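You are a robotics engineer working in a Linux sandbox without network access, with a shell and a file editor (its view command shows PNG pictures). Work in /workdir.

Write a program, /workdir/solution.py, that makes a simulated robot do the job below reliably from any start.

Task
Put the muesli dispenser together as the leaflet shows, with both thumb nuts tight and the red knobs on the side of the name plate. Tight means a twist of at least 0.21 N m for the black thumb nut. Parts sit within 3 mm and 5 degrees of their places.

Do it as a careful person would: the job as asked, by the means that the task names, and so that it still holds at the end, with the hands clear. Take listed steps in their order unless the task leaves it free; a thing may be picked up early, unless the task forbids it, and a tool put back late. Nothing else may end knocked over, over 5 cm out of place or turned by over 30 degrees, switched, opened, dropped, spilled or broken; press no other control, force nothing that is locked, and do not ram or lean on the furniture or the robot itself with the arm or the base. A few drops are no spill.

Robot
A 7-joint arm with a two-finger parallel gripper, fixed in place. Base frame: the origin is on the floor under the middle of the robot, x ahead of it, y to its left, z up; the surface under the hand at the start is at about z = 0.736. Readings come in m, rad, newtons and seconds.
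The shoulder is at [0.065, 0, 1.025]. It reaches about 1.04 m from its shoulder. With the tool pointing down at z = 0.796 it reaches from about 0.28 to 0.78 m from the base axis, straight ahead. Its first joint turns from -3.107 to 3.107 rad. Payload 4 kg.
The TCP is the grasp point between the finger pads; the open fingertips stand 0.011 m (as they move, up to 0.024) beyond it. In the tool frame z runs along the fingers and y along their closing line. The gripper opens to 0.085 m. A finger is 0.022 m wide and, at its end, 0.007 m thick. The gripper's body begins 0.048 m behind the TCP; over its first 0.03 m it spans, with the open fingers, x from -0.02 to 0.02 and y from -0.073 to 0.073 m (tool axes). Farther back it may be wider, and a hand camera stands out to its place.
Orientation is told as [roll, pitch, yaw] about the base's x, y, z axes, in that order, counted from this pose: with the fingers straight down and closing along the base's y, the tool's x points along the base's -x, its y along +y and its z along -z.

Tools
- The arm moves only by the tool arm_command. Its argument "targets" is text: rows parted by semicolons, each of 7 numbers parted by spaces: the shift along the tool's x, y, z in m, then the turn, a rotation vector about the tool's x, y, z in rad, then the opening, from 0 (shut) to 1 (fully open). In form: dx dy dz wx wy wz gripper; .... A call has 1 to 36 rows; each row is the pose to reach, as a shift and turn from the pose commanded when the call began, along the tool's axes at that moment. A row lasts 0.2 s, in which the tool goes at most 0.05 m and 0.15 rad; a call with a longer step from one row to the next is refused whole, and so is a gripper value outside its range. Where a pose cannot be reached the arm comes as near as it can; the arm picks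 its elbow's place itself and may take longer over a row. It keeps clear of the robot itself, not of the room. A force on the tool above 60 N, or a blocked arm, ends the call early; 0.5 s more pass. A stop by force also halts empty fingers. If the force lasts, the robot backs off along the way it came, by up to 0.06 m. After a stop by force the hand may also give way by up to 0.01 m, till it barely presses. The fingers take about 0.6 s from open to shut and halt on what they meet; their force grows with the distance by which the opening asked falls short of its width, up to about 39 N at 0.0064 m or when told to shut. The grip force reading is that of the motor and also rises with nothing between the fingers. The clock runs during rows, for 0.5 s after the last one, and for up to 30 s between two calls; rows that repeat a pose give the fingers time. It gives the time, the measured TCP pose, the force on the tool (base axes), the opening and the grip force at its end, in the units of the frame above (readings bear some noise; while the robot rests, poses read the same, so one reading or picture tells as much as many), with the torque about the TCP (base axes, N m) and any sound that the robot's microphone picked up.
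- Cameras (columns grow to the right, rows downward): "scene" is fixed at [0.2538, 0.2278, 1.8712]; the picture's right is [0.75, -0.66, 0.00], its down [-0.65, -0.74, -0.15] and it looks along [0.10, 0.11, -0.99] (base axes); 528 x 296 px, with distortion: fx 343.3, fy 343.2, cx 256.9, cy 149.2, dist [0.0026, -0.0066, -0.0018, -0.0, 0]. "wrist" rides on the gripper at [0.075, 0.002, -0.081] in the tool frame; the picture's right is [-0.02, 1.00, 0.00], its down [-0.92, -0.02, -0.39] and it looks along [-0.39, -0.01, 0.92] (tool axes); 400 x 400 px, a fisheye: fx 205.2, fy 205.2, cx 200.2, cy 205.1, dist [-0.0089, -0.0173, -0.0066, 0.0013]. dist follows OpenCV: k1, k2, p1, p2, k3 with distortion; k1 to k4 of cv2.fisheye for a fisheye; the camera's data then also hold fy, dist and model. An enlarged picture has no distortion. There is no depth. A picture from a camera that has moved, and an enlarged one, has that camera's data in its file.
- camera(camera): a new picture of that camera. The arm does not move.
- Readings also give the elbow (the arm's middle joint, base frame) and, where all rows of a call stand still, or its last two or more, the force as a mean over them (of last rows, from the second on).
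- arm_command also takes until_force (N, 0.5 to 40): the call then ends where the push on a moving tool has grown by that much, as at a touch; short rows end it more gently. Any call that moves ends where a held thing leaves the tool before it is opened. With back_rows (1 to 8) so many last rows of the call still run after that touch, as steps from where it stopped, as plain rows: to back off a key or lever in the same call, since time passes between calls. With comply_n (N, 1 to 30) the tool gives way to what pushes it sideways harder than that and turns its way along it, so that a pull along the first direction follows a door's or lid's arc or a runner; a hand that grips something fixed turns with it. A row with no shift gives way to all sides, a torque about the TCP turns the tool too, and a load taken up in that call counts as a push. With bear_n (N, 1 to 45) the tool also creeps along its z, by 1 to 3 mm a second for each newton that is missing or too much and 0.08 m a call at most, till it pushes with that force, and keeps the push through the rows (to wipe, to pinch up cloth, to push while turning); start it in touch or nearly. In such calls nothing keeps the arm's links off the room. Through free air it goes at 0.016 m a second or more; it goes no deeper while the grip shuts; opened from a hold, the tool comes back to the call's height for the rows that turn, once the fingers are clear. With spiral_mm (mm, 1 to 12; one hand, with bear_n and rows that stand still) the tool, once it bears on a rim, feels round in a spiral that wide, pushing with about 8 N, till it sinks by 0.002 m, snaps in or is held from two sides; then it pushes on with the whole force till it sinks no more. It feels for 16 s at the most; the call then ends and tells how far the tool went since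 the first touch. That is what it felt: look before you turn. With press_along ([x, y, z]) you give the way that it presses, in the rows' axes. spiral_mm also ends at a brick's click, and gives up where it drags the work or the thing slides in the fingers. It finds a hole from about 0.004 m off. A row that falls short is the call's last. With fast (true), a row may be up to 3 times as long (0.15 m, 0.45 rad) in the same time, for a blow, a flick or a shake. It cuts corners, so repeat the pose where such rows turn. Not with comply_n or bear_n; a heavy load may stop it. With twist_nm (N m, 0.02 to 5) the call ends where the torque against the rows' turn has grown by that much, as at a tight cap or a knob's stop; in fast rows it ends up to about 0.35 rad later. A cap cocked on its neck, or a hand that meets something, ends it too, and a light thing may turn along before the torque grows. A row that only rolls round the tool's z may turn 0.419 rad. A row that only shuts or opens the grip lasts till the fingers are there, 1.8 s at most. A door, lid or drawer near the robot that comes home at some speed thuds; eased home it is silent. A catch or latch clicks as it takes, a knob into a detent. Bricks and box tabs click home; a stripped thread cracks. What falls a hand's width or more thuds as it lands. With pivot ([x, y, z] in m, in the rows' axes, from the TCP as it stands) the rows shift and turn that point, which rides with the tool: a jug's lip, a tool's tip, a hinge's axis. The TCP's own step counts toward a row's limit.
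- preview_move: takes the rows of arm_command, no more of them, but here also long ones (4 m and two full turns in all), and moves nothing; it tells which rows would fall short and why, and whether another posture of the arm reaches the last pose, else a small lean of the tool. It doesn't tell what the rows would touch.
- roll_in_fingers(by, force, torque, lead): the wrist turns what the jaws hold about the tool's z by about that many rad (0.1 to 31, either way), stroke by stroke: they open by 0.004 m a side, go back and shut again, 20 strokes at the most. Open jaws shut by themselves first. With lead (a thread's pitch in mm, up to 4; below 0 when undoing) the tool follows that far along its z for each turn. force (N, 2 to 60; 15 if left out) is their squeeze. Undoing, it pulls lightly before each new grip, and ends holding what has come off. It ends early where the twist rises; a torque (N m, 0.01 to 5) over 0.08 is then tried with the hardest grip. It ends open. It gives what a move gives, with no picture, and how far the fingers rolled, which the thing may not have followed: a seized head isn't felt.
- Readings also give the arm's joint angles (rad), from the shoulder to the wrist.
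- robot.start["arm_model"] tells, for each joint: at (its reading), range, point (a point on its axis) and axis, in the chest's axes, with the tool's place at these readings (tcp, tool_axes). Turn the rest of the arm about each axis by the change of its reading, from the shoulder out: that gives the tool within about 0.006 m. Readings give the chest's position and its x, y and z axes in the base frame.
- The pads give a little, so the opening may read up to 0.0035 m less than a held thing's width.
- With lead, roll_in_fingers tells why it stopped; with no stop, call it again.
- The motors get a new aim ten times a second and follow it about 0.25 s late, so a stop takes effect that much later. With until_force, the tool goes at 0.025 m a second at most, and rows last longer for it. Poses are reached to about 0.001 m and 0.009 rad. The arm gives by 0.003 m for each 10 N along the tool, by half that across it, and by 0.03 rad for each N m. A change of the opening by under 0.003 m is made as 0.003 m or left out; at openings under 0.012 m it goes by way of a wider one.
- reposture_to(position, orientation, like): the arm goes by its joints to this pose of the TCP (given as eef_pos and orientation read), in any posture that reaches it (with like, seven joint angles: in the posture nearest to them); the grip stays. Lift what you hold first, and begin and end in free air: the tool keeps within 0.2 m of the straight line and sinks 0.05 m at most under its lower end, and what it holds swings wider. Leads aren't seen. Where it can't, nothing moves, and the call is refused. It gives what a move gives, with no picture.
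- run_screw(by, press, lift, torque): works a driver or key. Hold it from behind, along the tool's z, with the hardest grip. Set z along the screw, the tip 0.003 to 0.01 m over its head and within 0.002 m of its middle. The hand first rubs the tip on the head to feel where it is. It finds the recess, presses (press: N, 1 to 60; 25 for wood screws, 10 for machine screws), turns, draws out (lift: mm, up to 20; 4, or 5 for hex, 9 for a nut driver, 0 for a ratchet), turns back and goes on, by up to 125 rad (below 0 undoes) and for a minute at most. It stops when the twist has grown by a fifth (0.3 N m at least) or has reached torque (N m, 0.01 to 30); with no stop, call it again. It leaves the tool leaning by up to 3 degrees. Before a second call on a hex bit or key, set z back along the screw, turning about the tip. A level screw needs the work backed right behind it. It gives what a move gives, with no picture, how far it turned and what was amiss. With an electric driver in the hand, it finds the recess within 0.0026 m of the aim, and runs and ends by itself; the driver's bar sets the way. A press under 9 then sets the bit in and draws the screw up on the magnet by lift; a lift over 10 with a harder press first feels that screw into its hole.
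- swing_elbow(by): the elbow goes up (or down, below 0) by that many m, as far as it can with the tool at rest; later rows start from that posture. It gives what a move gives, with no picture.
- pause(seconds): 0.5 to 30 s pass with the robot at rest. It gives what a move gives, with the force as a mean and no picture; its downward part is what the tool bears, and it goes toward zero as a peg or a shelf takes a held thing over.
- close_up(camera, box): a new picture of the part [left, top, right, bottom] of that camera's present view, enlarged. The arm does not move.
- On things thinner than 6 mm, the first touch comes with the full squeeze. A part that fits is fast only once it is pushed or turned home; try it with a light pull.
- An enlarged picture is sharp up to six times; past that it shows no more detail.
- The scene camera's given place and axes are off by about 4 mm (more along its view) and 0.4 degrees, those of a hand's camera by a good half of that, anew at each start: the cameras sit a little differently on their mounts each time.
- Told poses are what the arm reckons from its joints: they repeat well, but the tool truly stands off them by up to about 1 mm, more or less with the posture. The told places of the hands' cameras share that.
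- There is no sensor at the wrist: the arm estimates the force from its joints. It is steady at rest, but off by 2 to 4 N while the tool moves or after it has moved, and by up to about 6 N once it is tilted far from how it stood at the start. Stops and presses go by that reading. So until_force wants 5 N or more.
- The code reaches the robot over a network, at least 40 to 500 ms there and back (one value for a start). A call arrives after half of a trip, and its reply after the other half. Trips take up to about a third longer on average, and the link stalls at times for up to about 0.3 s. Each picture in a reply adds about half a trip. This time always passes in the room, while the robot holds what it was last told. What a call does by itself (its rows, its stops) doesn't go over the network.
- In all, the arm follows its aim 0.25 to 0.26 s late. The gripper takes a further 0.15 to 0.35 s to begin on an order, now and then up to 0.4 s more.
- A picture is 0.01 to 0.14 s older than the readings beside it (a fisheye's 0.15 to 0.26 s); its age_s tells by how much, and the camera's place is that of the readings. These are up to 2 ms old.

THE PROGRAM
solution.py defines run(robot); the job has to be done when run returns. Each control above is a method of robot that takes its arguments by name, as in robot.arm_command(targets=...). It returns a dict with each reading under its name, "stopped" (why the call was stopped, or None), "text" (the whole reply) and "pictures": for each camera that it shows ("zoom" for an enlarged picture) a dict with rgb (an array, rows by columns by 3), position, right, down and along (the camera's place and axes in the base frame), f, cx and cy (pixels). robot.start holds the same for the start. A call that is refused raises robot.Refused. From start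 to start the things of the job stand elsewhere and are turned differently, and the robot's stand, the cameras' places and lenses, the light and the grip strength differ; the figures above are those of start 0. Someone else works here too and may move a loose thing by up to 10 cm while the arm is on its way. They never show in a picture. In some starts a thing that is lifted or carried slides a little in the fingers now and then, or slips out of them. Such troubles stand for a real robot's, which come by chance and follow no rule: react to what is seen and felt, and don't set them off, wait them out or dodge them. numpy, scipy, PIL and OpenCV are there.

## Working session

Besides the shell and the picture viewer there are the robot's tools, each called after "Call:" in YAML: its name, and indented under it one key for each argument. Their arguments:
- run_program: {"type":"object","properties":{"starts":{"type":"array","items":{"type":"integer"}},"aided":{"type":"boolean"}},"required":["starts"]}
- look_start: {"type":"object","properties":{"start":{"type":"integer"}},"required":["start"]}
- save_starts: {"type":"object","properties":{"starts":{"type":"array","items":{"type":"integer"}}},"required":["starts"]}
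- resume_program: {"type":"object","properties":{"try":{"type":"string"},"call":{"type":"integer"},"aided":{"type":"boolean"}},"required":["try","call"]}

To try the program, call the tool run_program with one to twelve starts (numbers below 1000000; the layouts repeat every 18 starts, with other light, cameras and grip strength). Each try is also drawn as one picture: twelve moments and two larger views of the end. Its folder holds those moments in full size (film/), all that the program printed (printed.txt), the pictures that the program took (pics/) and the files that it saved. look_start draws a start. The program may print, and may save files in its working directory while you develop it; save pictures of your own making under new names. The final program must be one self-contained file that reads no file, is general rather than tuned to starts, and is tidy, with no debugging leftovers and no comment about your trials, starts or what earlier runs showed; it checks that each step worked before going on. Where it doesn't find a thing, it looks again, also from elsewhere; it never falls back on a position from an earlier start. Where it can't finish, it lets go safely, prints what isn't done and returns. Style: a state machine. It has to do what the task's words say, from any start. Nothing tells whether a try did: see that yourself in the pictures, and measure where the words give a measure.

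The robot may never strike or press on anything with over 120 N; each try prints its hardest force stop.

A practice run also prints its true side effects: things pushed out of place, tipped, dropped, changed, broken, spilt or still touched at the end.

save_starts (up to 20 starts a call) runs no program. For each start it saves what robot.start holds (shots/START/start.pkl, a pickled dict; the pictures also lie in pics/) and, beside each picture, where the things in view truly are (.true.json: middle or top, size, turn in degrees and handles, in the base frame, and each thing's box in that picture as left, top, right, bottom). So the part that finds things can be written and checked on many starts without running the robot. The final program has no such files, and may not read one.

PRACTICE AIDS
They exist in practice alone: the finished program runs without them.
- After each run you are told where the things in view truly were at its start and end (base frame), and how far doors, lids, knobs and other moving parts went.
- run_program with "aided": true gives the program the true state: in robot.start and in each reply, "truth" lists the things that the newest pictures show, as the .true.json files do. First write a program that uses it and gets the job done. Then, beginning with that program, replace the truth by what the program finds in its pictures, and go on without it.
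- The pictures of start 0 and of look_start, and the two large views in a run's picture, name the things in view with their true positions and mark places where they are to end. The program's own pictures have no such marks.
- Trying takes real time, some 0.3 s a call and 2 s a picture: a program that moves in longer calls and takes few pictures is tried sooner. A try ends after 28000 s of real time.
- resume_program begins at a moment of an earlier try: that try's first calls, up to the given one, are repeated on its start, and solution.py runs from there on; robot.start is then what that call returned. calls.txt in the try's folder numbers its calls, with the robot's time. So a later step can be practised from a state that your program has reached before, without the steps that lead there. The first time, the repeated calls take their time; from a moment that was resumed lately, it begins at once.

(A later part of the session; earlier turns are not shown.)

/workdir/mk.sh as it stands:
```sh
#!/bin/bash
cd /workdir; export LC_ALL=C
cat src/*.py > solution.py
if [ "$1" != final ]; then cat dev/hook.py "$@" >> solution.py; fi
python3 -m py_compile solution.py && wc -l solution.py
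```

```bash
cd /workdir && cat src/h_job.py
```

```text
# ------------------------------------------------------------------- the job

TABLE_ABOUT = 0.74
IN_HAND = (1.5 * MM, 0.3 * MM, 1 * MM, 0.7 * DEG, 3 * DEG, 0.2 * DEG, 0)
BY_A_WALL = (2.5 * MM, 0.4 * MM, 1.5 * MM, 2 * DEG, 3 * DEG, 1.5 * DEG, 0)
ON_STUD = (0.7 * MM, 0.7 * MM, 1.5 * MM, 0, 0, 0.1, 0)
STANDING = (1.5 * MM, 1.5 * MM, 0.5 * MM, 0, 0, 0.5 * DEG, 0)
NUDGES = np.vstack([(0, 0), circle(1.3, 6)[[0, 3, 1, 4, 2, 5]], circle(2.3, 12)[1::2]])
CLOCKWISE, TIGHT = -1, 0.25
MOST_ATTEMPTS = 16


class Trouble(Exception):
    """A step did not go as planned. The place, if there is one, wants another look."""

    def __init__(self, message, place=None):
        super().__init__(message)
        self.place = place


@dataclass
class Errand:
    """One part is taken in a grip, to its seat (turned into a like pose) or to a spot on the table."""
    part: Body
    grip: Grip
    turned: np.ndarray = None
    spot: np.ndarray = None
    misses: int = 0
    height: float = 0.0


class Job:
    """A state machine: each state is a method that gives the next state, or None at the end."""

    def __init__(self, robot):
        self.arm = Arm(robot)
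        self.room = Room(TABLE_ABOUT)
        self.steps = leaflet_steps()
        self.built = {"base": np.eye(4)}
        self.grips = {}
        self.errand = self.load = self.gripped = self.focus = None
        self.views, self.mirages = [], []
        self.attempts = 0

    def run(self):
        state = self.unfold
        while state:
            try:
                state = self.enter(state)
            except (Trouble, self.arm.robot.Refused) as trouble:
                print(f"{state.__name__}: {trouble}")
                self.focus = getattr(trouble, "place", None)
                self.attempts += 1
                state = None if state == self.finish else self.recover if self.attempts < MOST_ATTEMPTS else self.finish
        print("Not done: " + ", ".join(step.name for step in self.steps) if self.steps else "The dispenser is put together.")

    def enter(self, state):
        return state()

    # ---- what is known

    @property
    def step(self):
        return self.steps[0]

    @property
    def scale(self):
        return self.room.stand.size * MM

    @property
    def part(self):
        return self.errand.part

    @property
    def grip(self):
        return self.errand.grip

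    @property
    def entry(self):
        """The height over its seat at which the part of the present step is still free."""
        return self.step.entry * self.scale + 4 * MM

    @property
    def short(self):
        return self.step.short * self.scale

    @property
    def lead(self):
        """How far a nut sinks for each radian."""
        return THREAD_PITCH * self.scale / (2 * math.pi)

    def held(self):
        return self.load.at(self.arm.pose @ self.load.pose)

    def height(self):
        return self.held().position[2] - self.seat()[2, 3]

    def seat(self):
        """Where the part of the present step belongs."""
        return self.room.stand.pose @ self.built[self.step.support] @ frame(np.array(self.step.seat) * self.scale)

    def goals(self):
        """The poses in which the part of the present step may be let go."""
        turns = WHEEL_TURNS if self.step.kind == "wheel" else (0,)
        return [self.seat() @ frame(UP * self.short, turn(Y * angle * DEG)) for angle in turns]

    def turned_to(self, pose):
        return frame(rotation=(inverse(self.seat()) @ pose)[:3, :3])

    def aim(self, x=0.0, y=0.0, z=0.0, tilt=(0, 0, 0)):
        """A pose for the load, set off from its seat; after each miss the aim lies a little elsewhere."""
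        nudge = NUDGES[self.errand.misses] * self.step.play * MM
        return raised(self.seat() @ frame((*nudge, 0)) @ self.errand.turned @ frame((x, y, 0), turn(tilt)), z)

    def tool_for(self, pose):
        return pose @ inverse(self.load.pose)

    def sits(self, part, distance, angle):
        off, askew = misfit(part.kind, part.pose, self.seat())
        return off < distance and askew < angle

    def on_stud(self, part):
        offset = part.position - self.seat()[:3, 3]
        return part.kind == "nut" and norm(offset[:2]) < 3 * MM and self.sits(part, self.entry, 15 * DEG)

    def wanted(self):
        """The loose parts that the present step can use, the nearest to its seat first."""
        return sorted((body for body in self.room.loose if body.kind == self.step.kind),
                      key=lambda body: norm(body.position - self.seat()[:3, 3]))

    def missing(self):
        kinds = [step.kind for step in self.steps]
        for body in self.room.loose:
            kinds.remove(body.kind)
        return kinds

    def middle_bearing(self):
        """The scene camera looks at the middle of the work."""
        eye = told_pose(self.arm.lenses["scene"].data)
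        return bearing_of(eye[:3, 3] + eye[:3, 2] * (self.room.table - eye[2, 3]) / eye[2, 2])[0]

    # ---- moving

    def expect(self, stopped, goal):
        distance, angle = gap_between(self.arm.pose, goal)
        if stopped or distance > 6 * MM or angle > 3 * DEG:
            raise Trouble(stopped or "the arm fell short")

    def move(self, goal, **options):
        self.expect(self.arm.line(goal, **options), goal)

    def travel(self, goal):
        arm = self.arm
        legs = self.room.route(arm.pose, goal, arm.opening, self.load)
        if legs is None:
            raise Trouble("there is no free way")
        pace = 0.7 if self.load else 1.0
        rows = [pose for leg in legs if max(gap_between(leg[0], leg[-1])) > 1e-4 for pose in paced(leg, pace)]
        self.expect(arm.follow(rows + [goal] * 2), goal)

    def touch(self, goal, speed, force=8):
        """Go toward the goal; tells whether something was met on the way."""
        stopped = self.arm.line(goal, speed=speed, rest=0, touching=True, until_force=force)
        if self.load and not self.holds():
            raise Trouble("the part left the fingers")
        return bool(stopped)

    def holds(self):
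        return self.arm.opening > 1 * MM and abs(self.arm.opening - self.grip.width) < 5 * MM

    def lookout(self, bearing, radius, height=0.39, lean=15 * DEG, spin=0.0):
        room = self.room
        pose = within_reach(pose_of([bearing, radius, room.table + height, 0, -lean, spin]))
        for _ in range(12):
            if room.free_space(pose, self.arm.opening, room.bodies(), limit=0.04) < 0.03:
                pose = within_reach(raised(pose, 0.02))
        return pose

    def let_go(self, pose):
        """Leave the part in that pose and draw the fingers away."""
        arm = self.arm
        self.part.pose, self.load = pose, None
        self.room.loose.append(self.part)
        arm.grip(self.grip.gape)
        self.move(within_reach(shifted(arm.pose, way_out(arm.pose) * 0.05)), speed=0.06)

    # ---- looking

    def views_of(self, body):
        views = [self.arm.look(body.point(sight[:3]), sight[3] * body.size * MM) for sight in KINDS[body.kind].sights]
        return [view for view in views if view]

    def look_down(self, outward):
        spot = (self.arm.pose @ self.arm.eye)[:3, 3] * (1, 1, 0) + UP * self.room.table
        return self.arm.look(spot + unit((spot - SHOULDER) * (1, 1, 0)) * outward, 0.23)

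    def chart(self):
        if self.focus is not None:
            return Chart(self.views, self.room.table, self.focus, 0.3)
        return Chart(self.views, self.room.table, np.mean([view.pose[:3, 3] for view in self.views], 0), 0.64)

    def fit_stand(self, views, others):
        room = self.room
        stand = room.stand.at(raised(room.stand.pose, room.table - room.stand.position[2]))
        others = room.bodies(but=room.stand) + others
        fit = Fit(stand, views, others, stand.pose, STANDING)
        if fit.count > 40:
            if fit.share < 0.55:
                fit = likelier(fit, Fit(stand, views, others, stand.pose, ON_TABLE, 14 * MM))
            if fit.share < 0.3:
                raise Trouble("the base is not where it was", stand.position)
            room.stand = fit.body
        return fit

    def fit_part(self, part, views):
        """Find how a loose part lies; it may also be turned so that it looks nearly the same."""
        others, about = self.room.bodies(but=part), frame(part.centre)
        freedom = ON_TABLE if self.room.rests(part) else LOOSE
        if self.on_stud(part):
            part, freedom = part.at(upright(part.position, yaw_of(part.pose))), ON_STUD
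        fit = best_seen(Fit(start, views, others, about, freedom) for start in lookalikes(part))
        if fit.share < 0.7:
            fit = likelier(fit, Fit(fit.body, views, others, about, LOOSE, 10 * MM))
        return fit

    def fit_load(self, views):
        """Find how the part sits in the fingers."""
        tool, freedom = self.arm.pose, BY_A_WALL if self.grip.width < 4 * MM else IN_HAND
        held = self.load.at(tool @ self.gripped)
        fit, slid = fit_in_fingers(held, tool @ self.grip.pinch, freedom, views, self.room.bodies())
        if slid:
            self.gripped = inverse(tool) @ fit.body.pose
        if fit.share < 0.3:
            raise Trouble("the part is not seen in the fingers")
        self.load = fit.body.at(inverse(tool) @ fit.body.pose)
        return fit

    def fit_seated(self, part, views):
        """Find how a part lies that should be on its seat."""
        self.fit_stand(views, [])
        seat, others, axis = self.seat(), self.room.bodies(but=part), KINDS[part.kind].axis
        home = frame(seat[:3, 3], turn(shortest_turn(part.pose[:3, :3] @ axis, seat[:3, :3] @ axis)) @ part.pose[:3, :3])
        freedom = np.array(SEATED) + np.r_[0, 0, 0, axis, 0] * (10 * DEG if KINDS[part.kind].spins else 0)
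        fit = likelier(Fit(part.at(home), views, others, home, freedom, 3 * MM),
                       Fit(part, views, others, part.pose, LOOSE, 6 * MM))
        part.pose = fit.body.pose
        return fit

    def measure(self):
        """Look at the load and the stand; gives the load's height over its seat."""
        views = self.views_of(self.held())
        self.fit_load(views)
        self.fit_stand(views, [self.held()])
        return self.height()

    def sightings(self, kind, chart):
        """Fits for the parts of a kind, with their merits, in batches: the likelier ways of lying first."""
        bodies, body = self.room.bodies(), Body(kind, SHAPES[kind], frame(), self.room.stand.size)
        rests = rest_poses(body)
        for poses in (rests[:1], rests[1:]):
            yield best_fits([place for pose in poses for place in chart.places(pose, 5, bodies)], self.views, bodies)
        if kind == self.step.kind:
            places = [(0.6, body.at(raised(self.seat(), height))) for height in (0, self.entry - 4 * MM)]
            yield best_fits(places, self.views, bodies, LOOSE)
        if self.focus is not None:
            for poses, heights in ((rests, np.arange(1, 25, 2) * LAYER), (tilted_poses(body), (0, 3 * LAYER))):
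                places = [place for pose in poses for place in chart.places(pose, 3, heights=heights)]
                yield best_fits(places, self.views, bodies, LOOSE, 10)

    def find(self, kind, chart):
        """Note the missing parts of a kind; the search ends once they are seen beyond doubt."""
        room, count, rated, found = self.room, self.missing().count(kind), [], []
        for batch, sightings in enumerate(self.sightings(kind, chart) if count else ()):
            for merit, fit in sightings:
                fit.share -= 0.3 * any(fit.body.is_like(mirage) for mirage in self.mirages)
                rated.append((merit + fit.share - 0.06 * batch, fit))
            found = []
            for _, fit in sorted(rated, key=lambda pair: -pair[0]):
                others = room.loose + [other.body for other in found]
                apart = all(norm(fit.body.centre - other.centre) > 0.02 for other in others)
                if len(found) < count and apart and clearance(fit.body, [room.stand] + others) > -3 * MM:
                    found.append(fit)
            if sum(fit.share > 0.75 for fit in found) == count:
                break
        room.loose += [fit.body for fit in found]
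        return found

    # ---- choosing an errand

    def direct_errand(self, parts):
        for goal in self.goals():
            best, bound = None, math.inf
            for part in parts:
                plan = self.room.transfer(part, goal, self.entry, self.grips[part.kind], bound)
                if plan:
                    bound, grip, part.pose, left = plan
                    best = Errand(part, grip, self.turned_to(left))
            if best:
                return best
        return None

    def errand_aside(self, part, rest, next_grips=()):
        """An errand to a pose of rest on a free spot, where one of the next grips can be taken."""
        room, obstacles = self.room, self.room.bodies(but=part)
        takers = room.workable(part, APPROACH, ranked(self.grips[part.kind], part.kind, part.pose, rest.pose), obstacles, 8)
        for ways in room.standings(part, rest) if takers else ():
            best, bound = None, math.inf
            for there in ways:
                later = min([grip.cost + room.stance(grip, there, APPROACH, obstacles)[0] for grip in next_grips], default=0)
                plan = later < bound and room.transfer(part, there.pose, APPROACH, takers, bound - later)
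                if plan:
                    bound, best = plan[0] + later, plan
            if best:
                part.pose = best[2]
                return Errand(part, best[1], spot=best[3])
        return None

    def errand_to_regrip(self, part):
        """An errand that stands a part where it can be taken in a grip that suits its seat."""
        for goal in self.goals():
            ranking = ranked(self.grips[part.kind], part.kind, goal)
            grips = self.room.workable(part.at(goal), self.entry, ranking, self.room.bodies(but=part), 6)
            if grips:
                return self.errand_aside(part, resting(part), grips)
        return None

    def errand_for_room(self, part):
        """An errand that takes a loose neighbour out of the hand's way."""
        room, obstacles = self.room, self.room.bodies(but=part)
        grips = ranked(self.grips[part.kind], part.kind, part.pose)
        if not room.workable(part, APPROACH, grips, obstacles, 1):
            for neighbour in sorted(room.loose, key=lambda body: norm(body.centre - part.centre))[1:5]:
                obstacles.remove(neighbour)
                if room.workable(part, APPROACH, grips, obstacles, 1):
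                    return self.errand_aside(neighbour, resting(neighbour))
        return None

    def errands(self, parts):
        """What can be done for the present step, the surest first."""
        toppled = [part for part in parts if misfit(part.kind, part.pose, upright(part.position, yaw_of(part.pose)))[1] > 1]
< truncated lines 343-376 >
...                         (0.35, 0, (-51, -17, 17, 51), (-0.02,))):
            for bearing in bearings:
                self.travel(self.lookout(middle + bearing * DEG, radius, lean=lean * DEG))
                self.views += filter(None, map(self.look_down, outwards))
        return self.review if self.grips else self.find_base

    def find_base(self):
        room, chart = self.room, self.chart()
        places = chart.places(Body("base", SHAPES["base"], frame(), 0.96), 3)
        room.stand = best_body(places, self.views, [], (*ON_TABLE[:2], 0.01, 0, 0, 0.1, 0.04))
        if not room.stand:
            raise Trouble("the base is not in sight")
        facing = self.middle_bearing() - math.pi / 2 + np.arange(-45, 45, 1.2) * DEG
        places = [place for size in np.arange(0.83, 1.04, 0.025) for place in
                  chart.places(Body("leaflet", SHAPES["leaflet"], frame(), size), 1, yaws=facing)]
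        room.leaflet = best_body(places, self.views, [room.stand], (*ON_TABLE[:6], 0.02))
        return self.calibrate

    def calibrate(self):
        room, views = self.room, []
        bearing, radius = bearing_of(room.stand.position)
        for spin, height, lean, inward in ((2.4, 0.27, 0, 0), (1.3, 0.22, 0.3, 0.1), (0, 0.36, 0.1, 0),
                                           (-1.3, 0.22, 0, 0.03), (-2.4, 0.26, 0.4, 0.1)):
            self.travel(self.lookout(bearing, min(radius - inward, 0.58), height, lean, spin))
            views += self.views_of(room.stand)
        calibrate(self.arm.lenses["wrist"], [room.stand], views + nearest_views(self.views, room.stand, 4), [])
        if min(share_seen(room.stand, [view], []) for view in views) < 0.45:
            self.arm.lenses["wrist"].error = np.eye(4)
            raise Trouble("the base is not where it was")
        room.table = room.stand.position[2]
        if room.leaflet:
            leaflet = room.leaflet.at(raised(room.leaflet.pose, room.table - room.leaflet.position[2]))
            room.leaflet = best_body([(1, leaflet)], self.views, [room.stand], (*ON_TABLE[:6], 0.02)) or leaflet
        self.grips = {kind: grips_for(kind, room.stand.size) for kind in KINDS}
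        return self.find_parts

    def look_about(self):
        self.views = []
        bearing, radius = bearing_of(self.focus)
        for aside, inward in ((-0.11, 0.12), (0, 0), (0.11, 0.12)):
            self.travel(self.lookout(bearing + aside / radius, np.clip(radius - inward, 0.33, 0.62)))
            self.views += filter(None, [self.arm.look(self.focus * (1, 1, 0) + UP * self.room.table, 0.23)])
        return self.review

    def review(self):
        """Forget the parts that are no longer where they were, and follow the stand if it was moved."""
        room = self.room
        for body in [room.stand] + room.loose:
            others = room.bodies(but=body)
            fit = Fit(body, nearest_views(self.views, body, 3), others, body.pose, SEATED, 3 * MM, 2 * MM)
            if fit.count > 30 and fit.share < 0.45:
                if body is room.stand:
                    room.stand = best_body(self.chart().places(resting(body), 3), self.views, others, ON_TABLE) or body
                else:
                    room.loose.remove(body)
        return self.find_parts

    def find_parts(self):
        chart = self.chart()
        for kind in ("deck", "pan", "grate", "hopper", "lid", "chute", "wheel", "nut"):
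            self.find(kind, chart)
        self.room.note_top()
        if self.missing() and self.focus is not None:
            return self.survey
        if self.step.kind in self.missing() or self.missing() and not self.attempts:
            raise Trouble("not in sight: " + ", ".join(self.missing()))
        self.focus = None
        return self.choose

    # ---- states: taking a part

    def choose(self):
        self.errand, self.views = None, []
        if not self.steps:
            return self.finish
        if self.focus is not None:
            return self.look_about
        if self.step.kind in self.missing():
            return self.survey
        if self.step.kind != "nut" and self.sits(self.wanted()[0], 6 * MM, 8 * DEG):
            return self.inspect
        return self.plan

    def plan(self):
        self.attempts += 1
        if self.attempts > MOST_ATTEMPTS:
            return self.finish
        parts = self.wanted()
        strays = [part for part in parts if not self.room.rests(part)]
        self.errand = next(filter(None, self.errands(strays[:1] or parts)), None)
        if not self.errand:
            raise Trouble(f"there is no way to take the {self.step.name}", (strays or parts)[0].centre)
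        return self.approach

    def approach(self):
        room, part, views = self.room, self.part, []
        for height in (OVERVIEW, APPROACH):
            tool = part.pose @ self.grip.pose
            self.travel(within_reach(shifted(tool, way_out(tool) * height)))
            if height == OVERVIEW:
                self.arm.raise_elbow()
                self.arm.grip(self.grip.gape)
            fresh = self.views_of(part)
            views += fresh
            found = self.fit_part(part, views).body
            if share_seen(found, fresh, room.bodies(but=part)) < 0.45:
                room.loose.remove(part)
                self.mirages.append(part)
                raise Trouble(f"the {part.kind} is not where it was")
            turned, part.pose = gap_between(found.pose, part.pose)[1], found.pose
            if self.on_stud(part):
                part.pose = upright(part.position, yaw_of(part.pose))
            if turned > 40 * DEG or not room.admits(part.pose @ self.grip.pose, self.grip.gape, part):
                return self.plan
        return self.grasp

    def grasp(self):
        arm, tool = self.arm, self.part.pose @ self.grip.pose
        self.touch(tool, 0.025, force=10)
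        if gap_between(arm.pose, tool)[0] > 4 * MM:
            raise Trouble("something is in the fingers' way")
        arm.grip(0)
        if not self.holds():
            raise Trouble("the fingers missed")
        self.room.loose.remove(self.part)
        self.gripped = frame((inverse(arm.pose) @ tool)[:3, 3] * (1, 0, 1)) @ inverse(self.grip.pose)
        self.load = self.part.at(self.gripped)
        return self.tighten if self.on_stud(self.part) else self.lift

    def lift(self):
        above = raised(self.arm.pose, APPROACH)
        if self.room.rests(self.part):
            self.move(above, speed=0.08)
        elif self.touch(above, 0.025, force=15):
            raise Trouble("the part is caught")
        self.fit_load(self.views_of(self.held()))
        return self.bring if self.errand.spot is None else self.set_down

    def set_down(self):
        spot = self.errand.spot
        self.travel(within_reach(self.tool_for(raised(spot, 0.03))))
        self.fit_load(self.views_of(self.held()))
        if not self.touch(self.tool_for(raised(spot, 4 * MM)), 0.025):
            self.touch(self.tool_for(raised(spot, -1 * MM)), 0.006)
        self.let_go(spot)
        return self.choose

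    # ---- states: fitting a part

    def bring(self):
        self.travel(within_reach(self.tool_for(self.aim(z=self.entry + HOVER))))
        return self.align

    def align(self):
        arm = self.arm
        for attempt in range(6):
            low = self.measure() < self.entry + 4 * MM
            miss = np.linalg.norm((self.held().corners() - self.load.at(self.aim()).corners())[:, :2], axis=1).max()
            if not self.room.admits(self.tool_for(self.aim(z=self.short + 1 * MM)), self.grip.width):
                raise Trouble("the part has slid too far in the fingers")
            if low and miss < (0.4 * self.step.play + 0.25 * attempt) * MM:
                break
            # The arm makes no very short moves, so each correction goes by way of a pose higher up.
            above, goal = (self.tool_for(self.aim(z=self.entry + more)) for more in (8 * MM, 0))
            self.expect(arm.follow(paced([arm.pose, above], 0.2) + paced([above, goal], 0.15) + [goal]), goal)
        return self.start_thread if self.step.kind == "nut" else self.insert

    def insert(self):
        for x, y, z, *tilt in CORNER_FIRST if self.step.kind == "pan" else ((0, 0, self.step.short + 3, 0, 0),):
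            met = self.touch(self.tool_for(self.aim(x * MM, y * MM, z * self.scale, np.array([*tilt, 0]) * DEG)), 0.015)
        if not met or self.height() < self.short + 5 * MM:
            self.touch(self.tool_for(self.aim(z=self.short - 0.7 * MM)), 0.006)
        # A part that sticks again and again deep in its guide is let go; the check after that decides.
        leeway = max(self.short + 1 * MM, 2.7 * MM, min(self.errand.misses, 3) * self.entry / 14)
        return self.release if self.measure() < leeway else self.retry

    def retry(self):
        self.move(raised(self.arm.pose, max(self.entry - self.height(), 4 * MM)), speed=0.04)
        if self.errand.misses + 1 == len(NUDGES):
            raise Trouble("the part does not go home")
        self.errand.misses += 1
        return self.align

    def stroke(self, direction):
        """Swing the hand about the stud as far as it is free to go; clockwise, it sinks with the thread.

        Gives the angle, and whether the twist on the way rose to that of a tight nut.
        """
        arm, errand, aims = self.arm, self.errand, []
        lead, watch = (self.lead, {"twist_nm": TIGHT}) if direction == CLOCKWISE else (0, {})
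        for angle in np.arange(0, 3.3, 0.1):
            aim = self.aim(z=max(errand.height - lead * angle, 0), tilt=UP * direction * angle)
            tool = self.tool_for(aim)
            if aims and (strain(tool) > 0.6 or direction * polar_of(tool)[5] > 1.6
                         or self.room.free_space(tool, self.grip.gape, self.room.bodies(), limit=2 * MM) < 0):
                break
            aims.append(aim)
        tools = [self.tool_for(aim) for aim in aims]
        stopped = arm.follow(paced([arm.pose] + tools, 1.0), touching=True, **watch)
        resisted = bool(stopped) and ("twist" in stopped or "torque" in stopped)
        if resisted:
            reached = np.argmin([gap_between(arm.pose, tool)[1] for tool in tools])
            stopped = arm.follow(paced([arm.pose] + tools[reached + 1:-1] + tools[-1:], 1.0), touching=True)
        self.expect(stopped, tools[-1])
        errand.turned, errand.height = self.turned_to(aims[-1]), aims[-1][2, 3] - self.seat()[2, 3]
        return 0.1 * (len(aims) - 1), resisted

    def start_thread(self):
        """Press the nut on the stud, turn it, and try with a light pull whether the thread has taken."""
        errand, turned = self.errand, self.errand.turned
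        self.touch(self.tool_for(self.aim(z=self.entry - 8 * MM)), 0.005, force=6)
        errand.height = self.height()
        self.stroke(CLOCKWISE)
        self.move(self.tool_for(self.aim(z=errand.height + 1 * MM)), speed=0.005, touching=True)
        if not self.touch(self.tool_for(self.aim(z=errand.height + 6 * MM)), 0.004, force=6):
            errand.turned = turned
            return self.retry
        self.move(self.tool_for(self.aim(z=errand.height + 0.5 * MM)), speed=0.005, touching=True)
        self.let_go(raised(self.seat() @ errand.turned, errand.height))
        return self.plan

    def tighten(self):
        """Run the nut down its whole thread, and on till it resists in two strokes in a row."""
        arm, errand, turned, resisted = self.arm, self.errand, 0.0, []
        errand.turned, errand.height = self.turned_to(self.part.pose), max(self.height(), 0)
        self.load = self.load.at(inverse(arm.pose) @ self.aim(z=errand.height))
        for _ in range(80):
            angle, hard = self.stroke(CLOCKWISE)
            turned, resisted = turned + angle, resisted + [hard]
            if turned > THREAD_TURN and all(resisted[-2:]) or turned > 1.5 * THREAD_TURN:
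                break
            arm.grip(self.grip.gape)
            self.stroke(-CLOCKWISE)
            arm.grip(0)
            if not self.holds():
                raise Trouble("the nut left its stud")
        if not any(resisted[-4:]):
            print(f"The fingers slip on the {self.step.name} before the twist reads {TIGHT} N m.")
        self.let_go(self.aim())
        return self.check

    def release(self):
        self.let_go(self.held().pose)
        return self.check

    def seen_home(self):
        part = self.wanted()[0]
        self.views += self.views_of(part)
        fit = self.fit_seated(part, self.views)
        if fit.share < 0.3:
            raise Trouble(f"the {self.step.name} is not seen in its place", part.centre)
        return self.sits(part, (1.5 if part.kind == "nut" else 2.6) * MM, 4 * DEG)

    def check(self):
        return self.accept if self.seen_home() else self.inspect

    def inspect(self):
        """Look at the seat from a little way off."""
        part = self.wanted()[0]
        bearing, radius = bearing_of(part.centre)
        top = part.corners()[:, 2].max() - self.room.table
        self.travel(self.lookout(bearing, radius - 0.15, top + 0.06, 25 * DEG))
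        return self.accept if self.seen_home() else self.plan

    def accept(self):
        room, part = self.room, self.wanted()[0]
        local, seat = inverse(room.stand.pose) @ part.pose, inverse(room.stand.pose) @ self.seat()
        self.built[self.step.name] = upright((*local[:2, 3], seat[2, 3]), wrap(yaw_of(local), math.pi))
        room.loose.remove(part)
        room.stand = room.stand.joined(part)
        self.steps.pop(0)
        self.attempts, self.mirages = 0, []
        return self.choose

    # ---- states: when something went wrong, and the end

    def recover(self):
        arm = self.arm
        if self.errand:
            self.grip.cost += 0.1
        if self.load and self.holds() and self.errand.spot is None:
            self.errand.spot = self.spot_for_load()
            if not self.touch(within_reach(raised(arm.pose, APPROACH)), 0.025, force=12):
                return self.set_down
        if self.errand and self.focus is None:
            self.focus = (self.held() if self.load else self.part).centre
        self.empty_hand()
        self.errand = None
        arm.raise_elbow()
        return self.survey if self.focus is None else self.look_about

    def empty_hand(self):
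        """Lower what is held till it rests, open the fingers and draw them up."""
        arm = self.arm
        if self.load and self.holds():
            arm.line(raised(arm.pose, self.room.table - self.held().bottom), speed=0.025, until_force=8)
        self.load = None
        if arm.asked == 0:
            arm.grip(max(self.grip.gape, arm.opening + 0.012))
        arm.line(within_reach(shifted(arm.pose, way_out(arm.pose) * APPROACH)), speed=0.025, until_force=15)

    def finish(self):
        self.empty_hand()
        self.travel(self.lookout(self.middle_bearing() + 0.9, 0.46, 0.45))


def run(robot):
    Job(robot).run()
```

```bash
cd /workdir && sed -n 340,380p src/h_job.py && cat src/g_plan.py
```

```text
    def errands(self, parts):
        """What can be done for the present step, the surest first."""
        toppled = [part for part in parts if misfit(part.kind, part.pose, upright(part.position, yaw_of(part.pose)))[1] > 1]
        if not toppled:
            yield self.direct_errand(parts)
        yield from map(self.errand_to_regrip, parts)
        for part in toppled:
            yield self.errand_aside(part, resting(part))
            yield self.direct_errand([part])
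            for rest in rest_poses(part)[1:]:
                grips = [grip for _, grip in ranked(self.grips[part.kind], part.kind, rest.pose, frame())[:8]]
                yield grips and self.errand_aside(part, rest, grips)
        yield from map(self.errand_for_room, parts)

    def spot_for_load(self):
        """A pose in which the held part can be put down: on a free spot, or else where it was."""
        for ways in self.room.standings(self.part, resting(self.part)):
            stances = [self.room.stance(self.grip, there, APPROACH, self.room.bodies()) for there in ways]
            pose = min(stances, key=lambda stance: stance[0])[1]
            if pose is not None:
                return pose
        return self.part.pose

    # ---- states: finding things

    def unfold(self):
        arm = self.arm
        arm.line(within_reach(raised(arm.pose, max(self.room.table + 0.39 - arm.pose[2, 3], 0))), speed=0.2)
        if arm.joints[1] < 0 or abs(arm.joints[2]) > 0.6:
            arm.reposture(self.lookout(self.middle_bearing(), 0.45))
        return self.survey

    def survey(self):
        self.views, self.focus = [], None
        middle = self.middle_bearing() + (0, 7, -7)[self.attempts % 3] * DEG
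        for radius, lean, bearings, outwards in ((0.6, 15, (55, 33, 11, -11, -33, -55), (0.04, 0.26)),
                                                 (0.35, 0, (-51, -17, 17, 51), (-0.02,))):
            for bearing in bearings:
                self.travel(self.lookout(middle + bearing * DEG, radius, lean=lean * DEG))
                self.views += filter(None, map(self.look_down, outwards))
        return self.review if self.grips else self.find_base


# ------------------------------------------------------------------ planning

HOVER, APPROACH, OVERVIEW, CRUISE = 0.025, 0.06, 0.15, 0.17
LEAST_SWING, MOST_LEAN, HALF_PAD = 0.6, 68 * DEG, 0.011


class Grip:
    """The tool's pose in a part's frame, with the width held and the opening before and after."""

    def __init__(self, site, lean, side, size):
        scale, lean = size * MM, lean * DEG
        point, approach = np.array(site.point) * scale, np.array(site.approach, float)
        along, closing = turn(site.closing * lean) @ approach, side * site.closing
        self.width = site.width * scale
        self.gape = min(self.width + 2 * site.margin * MM, FULL_OPENING)
        # The square end of the pad is set over the point so that its leading corner just uses the room.
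        pad = point - approach * (HALF_PAD * (math.cos(lean) + abs(math.sin(lean))) - site.room * scale)
        pad -= 0.6 * HALF_PAD * (along - approach * math.cos(lean))
        axes = np.column_stack([np.cross(closing, along), closing, along])
        self.pose = frame(pad - along * (fingertip(self.width) - HALF_PAD), axes)
        self.pinch = frame(carry(inverse(self.pose), point))
        self.cost = site.cost + (site.far_side_cost if side < 0 else 0)


def grips_for(kind, size):
    """The grips in which only the pads meet the part; those on a thin wall are free by their sites."""
    part = Body(kind, SHAPES[kind], frame(), size)
    grips = [Grip(site, lean, side, size) for site in KINDS[kind].sites for lean in site.leans for side in SIDES]
    return [grip for grip in grips
            if grip.width < 4 * MM or clearance(hand_at(grip.pose, grip.width + 4 * MM), [part]) > 0.5 * MM]


def awkwardness(tools):
    """A cost for a tool that leans, that closes on a slant or that has its camera underneath."""
    camera, slant, lean = tools[..., 2, 0], np.abs(tools[..., 2, 1]), np.arccos(np.clip(-tools[..., 2, 2], -1, 1))
    return np.where(lean < MOST_LEAN, 0.5 * lean + slant + 0.4 * np.maximum(-camera, 0), np.inf)


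def ranked(grips, kind, *poses):
    """The grips that come from above in all these poses of a part, each with its least cost, cheapest first."""
    likes = KINDS[kind].likenesses()
    costs = [grip.cost + sum(awkwardness(pose @ likes @ grip.pose).min() for pose in poses) for grip in grips]
    return [(costs[k], grips[k]) for k in np.argsort(costs) if costs[k] < math.inf]


def way_out(tool):
    """The direction in which the open fingers leave what they held: as near to straight up as they can."""
    return unit(UP - tool[2, 1] * tool[:3, 1] - 0.01 * tool[:3, 2])


class Room:
    """What stands on the table, and which poses and ways are free for the arm."""

    def __init__(self, table):
        self.table = table
        self.stand = self.leaflet = None
        self.loose = []
        self.known_top = np.zeros((0, 2))

    def note_top(self):
        """The table reaches at least as far as the things that stand on it."""
        feet = np.vstack([self.known_top] + [body.corners()[:, :2] for body in self.bodies()])
        self.known_top = cv2.convexHull(feet.astype(np.float32))[:, 0]

    def rests(self, part):
        """Whether a part lies on the table in one of its steady ways."""
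        ups = np.array([(rest.pose @ KINDS[part.kind].likenesses())[:, 2, :3] for rest in rest_poses(part)])
        return abs(part.bottom - self.table) < 3 * MM and (ups @ part.pose[2, :3]).max() > math.cos(1 * DEG)

    def bodies(self, but=None):
        return [body for body in (self.stand, self.leaflet, *self.loose) if body is not None and body is not but]

    def free_space(self, tool, opening, obstacles, load=None, limit=0.02):
        """How near the arm, and a load given in the tool's frame, come to the obstacles."""
        least = limit
        for body in [hand_at(tool, opening)] + ([load.at(tool @ load.pose)] if load else []):
            if body.bottom < self.table + 0.5 * MM:
                return 0.0
            least = clearance(body, obstacles, least)
        spheres = arm_spheres(tool)
        return min([least] + [body.distance_to(spheres, least + 0.055) - 0.055 for body in obstacles])

    def admits(self, tool, opening, part=None):
        """Whether the hand can still get to a pose that was planned as free."""
        return strain(tool) < math.inf and self.free_space(tool, opening, self.bodies(but=part), limit=1 * MM) > -1 * MM

    def stance(self, grip, part, rise, obstacles, bound=math.inf):
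        """The cheapest of a part's like poses for this grip, with the way in from above: (cost, pose)."""
        options = []
        swings = (-LEAST_SWING, LEAST_SWING) if part.kind == "nut" and part.position[2] > self.table + 0.1 else ()
        for pose in part.pose @ KINDS[part.kind].likenesses():
            tool = pose @ grip.pose
            if awkwardness(tool) < bound:
                poses = [tool, raised(tool, rise)] + [swung(tool, part.position, swing) for swing in swings]
                options.append((max(map(strain, poses)) + awkwardness(tool) + 0.03 * abs(polar_of(tool)[5]), pose))
        best = (bound, None)
        for cost, pose in sorted(options, key=lambda option: option[0]):
            if cost >= best[0]:
                break
            tool = pose @ grip.pose
            space = self.free_space(tool, grip.width, obstacles, limit=0.012)
            for height in np.linspace(0, max(rise + HOVER, APPROACH), 4):
                if space > 1 * MM:
                    space = self.free_space(shifted(tool, way_out(tool) * height), grip.gape, obstacles, limit=space)
            cost += 50 * (0.012 - space)
            if space > 1 * MM and cost < best[0]:
                best = (cost, pose)
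        return best if best[1] is not None else (math.inf, None)

    def transfer(self, part, goal, rise, grips, bound=math.inf):
        """The best of the grips to take a part to a goal pose: (cost, grip, pose taken, pose left), or None."""
        obstacles, best = self.bodies(but=part), None
        for least, grip in ranked(grips, part.kind, part.pose, goal):
            if least >= bound:
                break
            take, taken = self.stance(grip, part, APPROACH, obstacles, bound - grip.cost)
            if taken is not None:
                leave, left = self.stance(grip, part.at(goal), rise, obstacles, bound - grip.cost - take)
                if left is not None:
                    bound = grip.cost + take + leave
                    best = (bound, grip, taken, left)
        return best

    def workable(self, part, rise, ranking, obstacles, most):
        """The first few of the ranked grips that the arm can take on a part where it is."""
        fitting = (grip for _, grip in ranking if self.stance(grip, part, rise, obstacles)[1] is not None)
        return list(itertools.islice(fitting, most))

    def spots(self, part):
        """Free places for a part, on the stretch of table where things were seen standing."""
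        low, high = self.known_top.min(0), self.known_top.max(0)
        rated = []
        for x, y in itertools.product(*[np.arange(a, b, 0.025) for a, b in zip(low, high)]):
            spot = np.array([x, y, self.table])
            if cv2.pointPolygonTest(self.known_top, (x, y), True) > part.reach and 0.33 < norm((spot - SHOULDER)[:2]) < 0.66:
                column = spot + np.outer((0.005, 0.05, 0.1, 0.15), UP)
                space = min(body.distance_to(column, 0.14) for body in self.bodies(but=part))
                if space > part.reach:
                    rated.append((space - 0.03 * norm(spot - part.position), spot))
        chosen = []
        for _, spot in sorted(rated, key=lambda pair: -pair[0]):
            if all(norm(spot - other) > 0.08 for other in chosen):
                chosen.append(spot)
        return chosen[:5]

    def standings(self, part, rest):
        """For each free spot, the ways round in which a part can lie there in the given pose of rest."""
        yaws = [0.0] if len(yaws_for(rest)) == 1 else np.arange(0, 2 * math.pi, 30 * DEG)
        return [[part.at(upright(spot, yaw) @ rest.pose) for yaw in yaws] for spot in self.spots(part)]

    def route(self, start, goal, opening, load):
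        """Legs of poses that lead up, across and down to the goal, or None."""
        obstacles = self.bodies()
        first, last = polar_of(start), polar_of(goal)

        def leg(a, b):
            count = 2 + int(max(np.abs(b - a) * (35, 50, 50, 12, 12, 8)))
            return [within_reach(pose_of(polar)) for polar in np.linspace(a, b, count)]

        def space_on(poses, limit):
            for pose in poses:
                limit = self.free_space(pose, opening, obstacles, load, limit) if limit > 0 else limit
            return limit

        def lowest(pose):
            bodies = [hand_at(pose, opening)] + ([load.at(pose @ load.pose)] if load else [])
            return min(body.bottom for body in bodies)

        direct = leg(first, last)
        at_ends, near = space_on([start, goal], 0.025), gap_between(start, goal)[0] < 0.05
        if near or min(map(lowest, direct)) > self.table + CRUISE:
            if space_on(direct, 0.025) > (0.8 * max(at_ends, 0) if near else 0.024):
                return [direct]
        floor = self.table + CRUISE + max(pose[2, 3] - lowest(pose) for pose in direct)
        best = (2 * MM, None)
        for height in floor + np.arange(0, 0.36, 0.04):
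            for drawn_in in (0, 0.1):
                over = [np.array([*end[:2], max(end[2], height), *end[3:]]) for end in (first, last)]
                inner = [end - (0, min(drawn_in, max(end[1] - 0.36, 0)), 0, 0, 0, 0) for end in over]
                corners = [first, over[0], *inner, over[1], last]
                legs = [leg(a, b) for a, b in zip(corners, corners[1:])]
                space = space_on(legs[1] + legs[2] + legs[3], 0.024) / 3
                if space > best[0]:
                    space = space_on(legs[0][1:] + legs[4][:-1], space)
                if space > best[0] + 0.5 * MM:
                    best = (space, legs)
                if space > 0.007:
                    return legs
        return best[1]
```

```bash
cd /workdir && cat src/f_arm.py src/c_parts2.py
```

```text
# ----------------------------------------------------------------------- arm

SHOULDER = np.array([0.06, 0.0, 1.025])
UPPER_ARM, FOREARM, HAND_LENGTH = 0.4208, 0.3143, 0.3095
STRETCH = 0.727
ROW_SHIFT, ROW_TURN, ROW_TIME, MOST_ROWS = 0.046, 0.138, 0.2, 36


def bearing_of(point):
    """Bearing and distance of a point from the first joint's axis."""
    offset = point - SHOULDER
    return math.atan2(offset[1], offset[0]), norm(offset[:2])


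def polar_of(pose):
    """A tool pose as bearing, radius, height, lean (two numbers) and spin, about the first joint."""
    bearing, radius = bearing_of(pose[:3, 3])
    axes = turn(-UP * bearing) @ pose[:3, :3]
    lean = shortest_turn(-UP, axes[:, 2])
    axes = turn(-lean) @ axes
    return np.array([bearing, radius, pose[2, 3], lean[0], lean[1], math.atan2(axes[1, 0], axes[0, 0])])


def pose_of(polar):
    bearing, radius, height, lean_x, lean_y, spin = polar
    position = (SHOULDER[0] + radius * math.cos(bearing), radius * math.sin(bearing), height)
    return frame(position, turn(UP * bearing) @ turn([lean_x, lean_y, 0]) @ turn(UP * spin) @ np.diag([1.0, -1, -1]))


def wrist_of(pose):
    return pose[:3, 3] - HAND_LENGTH * pose[:3, 2]


def joints_for(pose):
    """The joint angles for a tool pose with the elbow on top, or None out of reach."""
    wrist = wrist_of(pose) - SHOULDER
    span = norm(wrist)
    if not 0.26 < span < STRETCH:
        return None
    bend = math.acos((span ** 2 - UPPER_ARM ** 2 - FOREARM ** 2) / (2 * UPPER_ARM * FOREARM))
    rise = math.acos(wrist[2] / span) - math.asin(FOREARM * math.sin(bend) / span)
    bearing = math.atan2(wrist[1], wrist[0])
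    hand = (turn(UP * bearing) @ turn([0, rise + bend, 0])).T @ pose[:3, :3] @ np.diag([-1.0, -1, 1])
    flip = 1 if hand[0, 2] > -0.1 * abs(hand[1, 2]) else -1
    return np.array([bearing, rise, 0.0, bend, -math.atan2(flip * hand[1, 2], flip * hand[0, 2]),
                     flip * math.acos(np.clip(hand[2, 2], -1, 1)), -math.atan2(flip * hand[2, 1], -flip * hand[2, 0])])


def strain(pose):
    """A cost that grows toward the ends of the joints' ranges and for a straight wrist; infinite beyond the ends."""
    joints = joints_for(pose)
    if joints is None or joints[1] < 0.05 or abs(joints[5]) >= 2.0 or abs(joints[6]) > 2.85:
        return math.inf
    if abs(polar_of(pose)[5] - joints[6]) > 1.7:
        return math.inf
    straight = np.clip(0.5 - joints[5], 0, 0.4) * (1 + abs(joints[4]))
    return max(0, 0.6 - joints[3]) + max(0, abs(joints[6]) - 2.4) + 2 * max(0, joints[5] - 1.85) + straight


def within_reach(pose):
    """The pose, drawn in or out and leaned as far as it takes to reach it with the upper arm ahead."""
    polar = polar_of(pose)
    for _ in range(150):
        joints = joints_for(pose_of(polar))
        if joints is None:
            polar[1] -= 0.003
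        elif joints[5] >= 2.0:
            polar[4] -= 0.01
        elif joints[1] < 0.05:
            polar[1] += 0.003
        else:
            break
    return pose_of(polar)


def arm_spheres(pose):
    """Points along the upper arm and the forearm."""
    joints = joints_for(pose)
    wrist = wrist_of(pose)
    if joints is None:
        return np.linspace(SHOULDER, wrist, 16)
    elbow = SHOULDER + UPPER_ARM * turn(UP * joints[0]) @ turn([0, joints[1], 0]) @ UP
    return np.vstack([np.linspace(SHOULDER, elbow, 8)[3:], np.linspace(elbow, wrist, 9)])


def paced(path, pace):
    """One pose a row along a finely given path, at that share of top speed, eased at both ends."""
    gaps = [gap_between(a, b) for a, b in zip(path, path[1:])]
    clock = np.cumsum([0] + [max(shift / ROW_SHIFT, angle / ROW_TURN, 1e-9) for shift, angle in gaps]) / pace
    count = math.ceil(clock[-1]) + (2 if clock[-1] * pace > 0.2 else 0)
    speeds = np.minimum(np.minimum(np.arange(count), np.arange(count)[::-1]) + 1, 3)
    poses = []
    for moment in np.cumsum(speeds) / speeds.sum() * clock[-1]:
        k = int(np.clip(np.searchsorted(clock, moment), 1, len(path) - 1))
        poses.append(blend(path[k - 1], path[k], (moment - clock[k - 1]) / (clock[k] - clock[k - 1])))
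    return poses


class Arm:
    """Moves the tool to poses in the base frame, and takes pictures."""

    def __init__(self, robot):
        self.robot = robot
        self.note(robot.pause(seconds=0.5))
        self.asked = 1.0
        self.lenses = {name: Lens(name, robot.camera(camera=name)["pictures"][name]) for name in ("wrist", "scene")}
        self.mount = inverse(self.pose) @ told_pose(self.lenses["wrist"].data)
        self.mount_readings = 1

    def note(self, reply):
        axes = Rotation.from_euler("xyz", reply["orientation"]).as_matrix() @ np.diag([-1.0, 1, -1])
        self.pose, self.give = frame(reply["eef_pos"], axes), np.eye(4)
        self.opening = reply["gripper_width"]
        self.joints = np.array(reply["joint angles"])
        self.torque = np.array(reply["torque"])
        return reply["stopped"]

    @property
    def hand(self):
        return hand_at(self.pose, self.opening)

    @property
    def eye(self):
        """The wrist camera's pose in the tool's frame."""
        return self.mount @ self.lenses["wrist"].error

    def follow(self, poses, touching=False, **options):
        """Run the poses as rows. Gives why the arm stopped early, or None.

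        Rows count from the pose last ordered, from which a tool that touches something may stand off.
        """
        while poses:
            rows, ordered = [np.zeros(6)], self.pose @ self.give
            for step in inverse(ordered) @ np.array(poses[:MOST_ROWS]):
                row = np.concatenate([step[:3, 3], turn_vector(step[:3, :3])])
                if norm(row[:3] - rows[-1][:3]) > 1.06 * ROW_SHIFT or norm(row[3:] - rows[-1][3:]) > 1.06 * ROW_TURN:
                    break
                rows.append(row)
            if len(rows) == 1:
                poses = paced([ordered, poses[0]], 0.5) + poses[1:]
                continue
            stopped = self.send(rows[1:], poses[len(rows) - 2] if touching else None, **options)
            if stopped:
                return stopped
            poses = poses[len(rows) - 1:]
        return None

    def send(self, rows, ordered, **options):
        targets = "; ".join(" ".join(f"{value:.5f}" for value in (*row, self.asked)) for row in rows)
        stopped = self.note(self.robot.arm_command(targets=targets, **options))
        if ordered is not None and not stopped and gap_between(self.pose, ordered)[0] < 0.01:
            self.give = inverse(self.pose) @ ordered
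        return stopped

    def line(self, goal, speed=0.12, rest=1, **options):
        return self.follow(paced([self.pose, goal], speed * ROW_TIME / ROW_SHIFT) + [goal] * rest, **options)

    def reposture(self, goal):
        """Go to the pose by the joints, ending with the elbow on top."""
        angles = Rotation.from_matrix(goal[:3, :3] @ np.diag([-1.0, 1, -1])).as_euler("xyz")
        try:
            self.note(self.robot.reposture_to(position=goal[:3, 3].tolist(), orientation=angles.tolist(),
                                              like=joints_for(goal).tolist()))
        except self.robot.Refused:
            return False
        return True

    def raise_elbow(self):
        if abs(self.joints[2]) > 0.8:
            self.note(self.robot.swing_elbow(by=0.3))

    def grip(self, opening):
        self.asked = float(np.clip(opening / FULL_OPENING, 0, 1))
        self.send([np.zeros(6)] * 3, self.pose @ self.give)

    def look(self, point, radius, camera="wrist"):
        """An enlarged picture of a ball about the point, or None if the camera can't show it."""
        lens = self.lenses[camera]
        eye = self.pose @ self.eye if camera == "wrist" else told_pose(lens.data) @ lens.error
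        local = carry(inverse(eye), point)
        if local[2] < 0.45 * norm(local):
            return None
        try:
            picture = self.robot.close_up(camera=camera, box=lens.box(local, radius))["pictures"]["zoom"]
        except self.robot.Refused:
            return None
        if camera == "wrist":
            # The camera's axes are told more finely than the tool's, so they give the tool's pose.
            self.mount_readings += 1
            if self.mount_readings < 16:
                self.mount = blend(self.mount, inverse(self.pose) @ told_pose(picture), 1 / self.mount_readings)
            self.pose = told_pose(picture) @ inverse(self.mount)
        return View(picture, lens, self.hand)


# ------------------------------------------------- how the parts are handled

X, Y = np.array([1.0, 0, 0]), np.array([0, 1.0, 0])


@dataclass
class Site:
    """A place on a part for the fingers, in mm. They may go on past the point by the room."""
    point: tuple
    closing: np.ndarray
    width: float
    room: float
    leans: tuple
    cost: float = 0.0
    approach: tuple = (0, 0, -1)
    far_side_cost: float = 0.0
    margin: float = 9


@dataclass
class Kind:
    """How a part is held and looked at, and the turns (degrees) after which it also lies still.

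    It looks the same after each of `copies` turns about the axis; one that spins fits at any such turn.
    After the turns (degrees) that are called lookalikes it looks nearly the same.
    """
    copies: int
    sights: tuple
    sites: tuple = ()
    rests: tuple = ()
    most_tilt: float = 180
    spins: bool = False
    axis: tuple = (0, 0, 1)
    lookalikes: tuple = ()

    def likenesses(self):
        turns = np.outer(np.arange(self.copies) * 2 * math.pi / self.copies, self.axis)
        return np.array([frame(rotation=turn(vector)) for vector in turns])


def leans(most, step=10):
    return tuple(range(-most, most + 1, step))


def all_round(point, closing, width, room, angles, cost):
    """Sites for taking a part from the side or from below."""
    return tuple(Site(point, closing, width, room, (0,), cost, turn(closing * angle * DEG) @ -UP) for angle in angles)


KINDS = {
    "base": Kind(1, ((0, 0, 30, 150),)),
    "leaflet": Kind(1, ()),
    "pan": Kind(2, ((0, 0, 0, 130), (90, 0, 0, 75), (-90, 0, 0, 75)), (
        Site((0, 53.6, 12), Y, 2.6, 6.2, leans(40)),
        Site((108.5, 0, 12), X, 2.6, 6.2, leans(40), 1.0)), most_tilt=65),
    "grate": Kind(2, ((0, 0, 0, 130), (85, 0, 5, 70), (-85, 0, 5, 70)), (
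        Site((TAB_X, 0, 24), X, 3, 10, leans(50, 5), margin=6),), most_tilt=65),
    "deck": Kind(2, ((0, 0, 0, 120), (POST_X - 5, 0, -10, 40), (5 - POST_X, 0, -10, 40)), (
        Site((0, 0, 6), X, 68.4, 4.3, leans(20)),
        Site((0, 0, 6), Y, 75.6, 4.3, leans(30), 0.6)), most_tilt=65),
    "nut": Kind(12, ((0, 0, 0, 80), (0, 0, 4, 30)), (
        Site((0, 0, 10.5), X, NUT_FLATS, 8, leans(45, 5)),
        Site((0, 0, 10.5), X, NUT_FLATS, 3.3, leans(45, 15), 0.2, UP),
        *all_round((0, 0, 10.5), X, NUT_FLATS, 7, (-90, 90), 0.2)), ((90, 0, 0), (180, 0, 0)), spins=True,
        lookalikes=((0, 0, 10), (0, 0, -10), (180, 0, 0))),
    "chute": Kind(2, ((0, 0, 20, 110), (0, 0, 50, 60)), (
        Site((0, 0, 78), X, 58, 12, leans(60)),
        Site((0, 0, 78), Y, 58, 12, leans(60), 0.4),
        *all_round((0, 0, 55), X, 58, 3, range(75, 300, 15), 0.2),
        *all_round((0, 0, 48), Y, 58, 3, range(75, 300, 15), 0.4)), ((90, 0, 0), (0, 90, 0), (180, 0, 0)),
        lookalikes=((0, 0, 90),)),
    "wheel": Kind(2, ((0, 0, 0, 110), (0, -10, 0, 60)), (
        Site((0, -55.5, 3), X, 8, 12, leans(50), far_side_cost=0.4),
        *all_round((0, 0, 0), Y, 44, -5.5, range(-90, 90, 15), 1.0)),
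        ((0, 60, 0), (0, -60, 0)), most_tilt=95, spins=True, axis=(0, 1, 0), lookalikes=((0, 60, 0), (0, -60, 0))),
    "hopper": Kind(24, ((0, 0, 0, 130), (0, 0, 105, 75), (0, 0, 5, 50)), (
        Site((0, 48.5, 123), Y, 3, 13, leans(30)),
        Site((0, 48.5, 128), Y, 3, 10, leans(50, 5), 0.3),
        *all_round((0, 0, 11), Y, 62, 9, (-135, -120, -105, -90, 90, 105, 120, 135), 1.0)), ((90, 0, 0), (180, 0, 0)), spins=True),
    "lid": Kind(24, ((0, 0, -40, 130), (0, 0, 5, 62)), (
        Site((0, 0, 27), Y, 23.8, 9.5, leans(50, 5)),), ((149, 0, 0), (180, 0, 0)), spins=True),
}


def misfit(kind, pose, target):
    """Distance and angle between two poses of a part, leaving out turns that make no difference."""
    kind = KINDS[kind]
    if kind.spins:
        return gap_between(pose, target)[0], norm(shortest_turn(pose[:3, :3] @ kind.axis, target[:3, :3] @ kind.axis))
    return min((gap_between(like, target) for like in pose @ kind.likenesses()), key=lambda gap: gap[1])


@dataclass
class Step:
    """A part goes to the seat (mm) on a support. It enters that far above, with that much play.

    Where the fingers have no room at the seat, they let go that much short of it.
    """
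    name: str
    kind: str
    support: str
    seat: tuple
    entry: float
    play: float
    short: float = 0.0


# The pan goes in corner first and slides up to the rails there: shifts in mm, tilts in degrees.
CORNER_FIRST = ((3, 3, 19, 3.1, -1.6), (3, 3, 10.2, 3.1, -1.6), (-1, -1, 10.2, 3.1, -1.6), (-1, -1, 4.5, 0, 0))
# A wheel may go into its slots turned about its axle, where that helps the arm to reach.
WHEEL_TURNS = (0, 4, -4, 15, -15, 30, -30)
THREAD_PITCH, THREAD_TURN = 1.25, 37.0


def leaflet_steps():
    pair = (("left", -1), ("right", 1))
    steps = [Step("pan", "pan", "base", (0, 0, PAN_SEAT), 14, 2, 3.5),
             Step("grate", "grate", "pan", (0, 0, PAN_FLOOR), PAN_TOP - PAN_FLOOR, 2),
             Step("deck", "deck", "base", (0, 0, COLLAR_TOP), STUD_TOP - COLLAR_TOP, 1)]
    steps += [Step(f"{side} nut", "nut", "base", (x * POST_X, 0, COLLAR_TOP + DECK_TOP),
                   STUD_TOP - COLLAR_TOP - DECK_TOP, 1) for side, x in pair]
    steps += [Step(f"{side} chute", "chute", "deck", (x * WINDOW_X, 0, DECK_TOP - CHUTE_SHOULDER),
                   CHUTE_SHOULDER, 1.5) for side, x in pair]
    steps += [Step(f"{side} wheel", "wheel", f"{side} chute", (0, 0, CHUTE_AXLE),
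                   CHUTE_TOP - CHUTE_AXLE + WHEEL_AXLE, 1.5) for side, _ in pair]
    steps += [Step(f"{side} hopper", "hopper", f"{side} chute", (0, 0, CHUTE_TOP - HOPPER_FLANGE),
                   HOPPER_FLANGE, 1.4) for side, _ in pair]
    steps += [Step(f"{side} lid", "lid", f"{side} hopper", (0, 0, HOPPER_TOP - LID_BRIM),
                   LID_BRIM, 2) for side, _ in pair]
    return steps
```

```bash
cd /workdir && ./mk.sh dev/drop.py
```

```text
2309 solution.py
```

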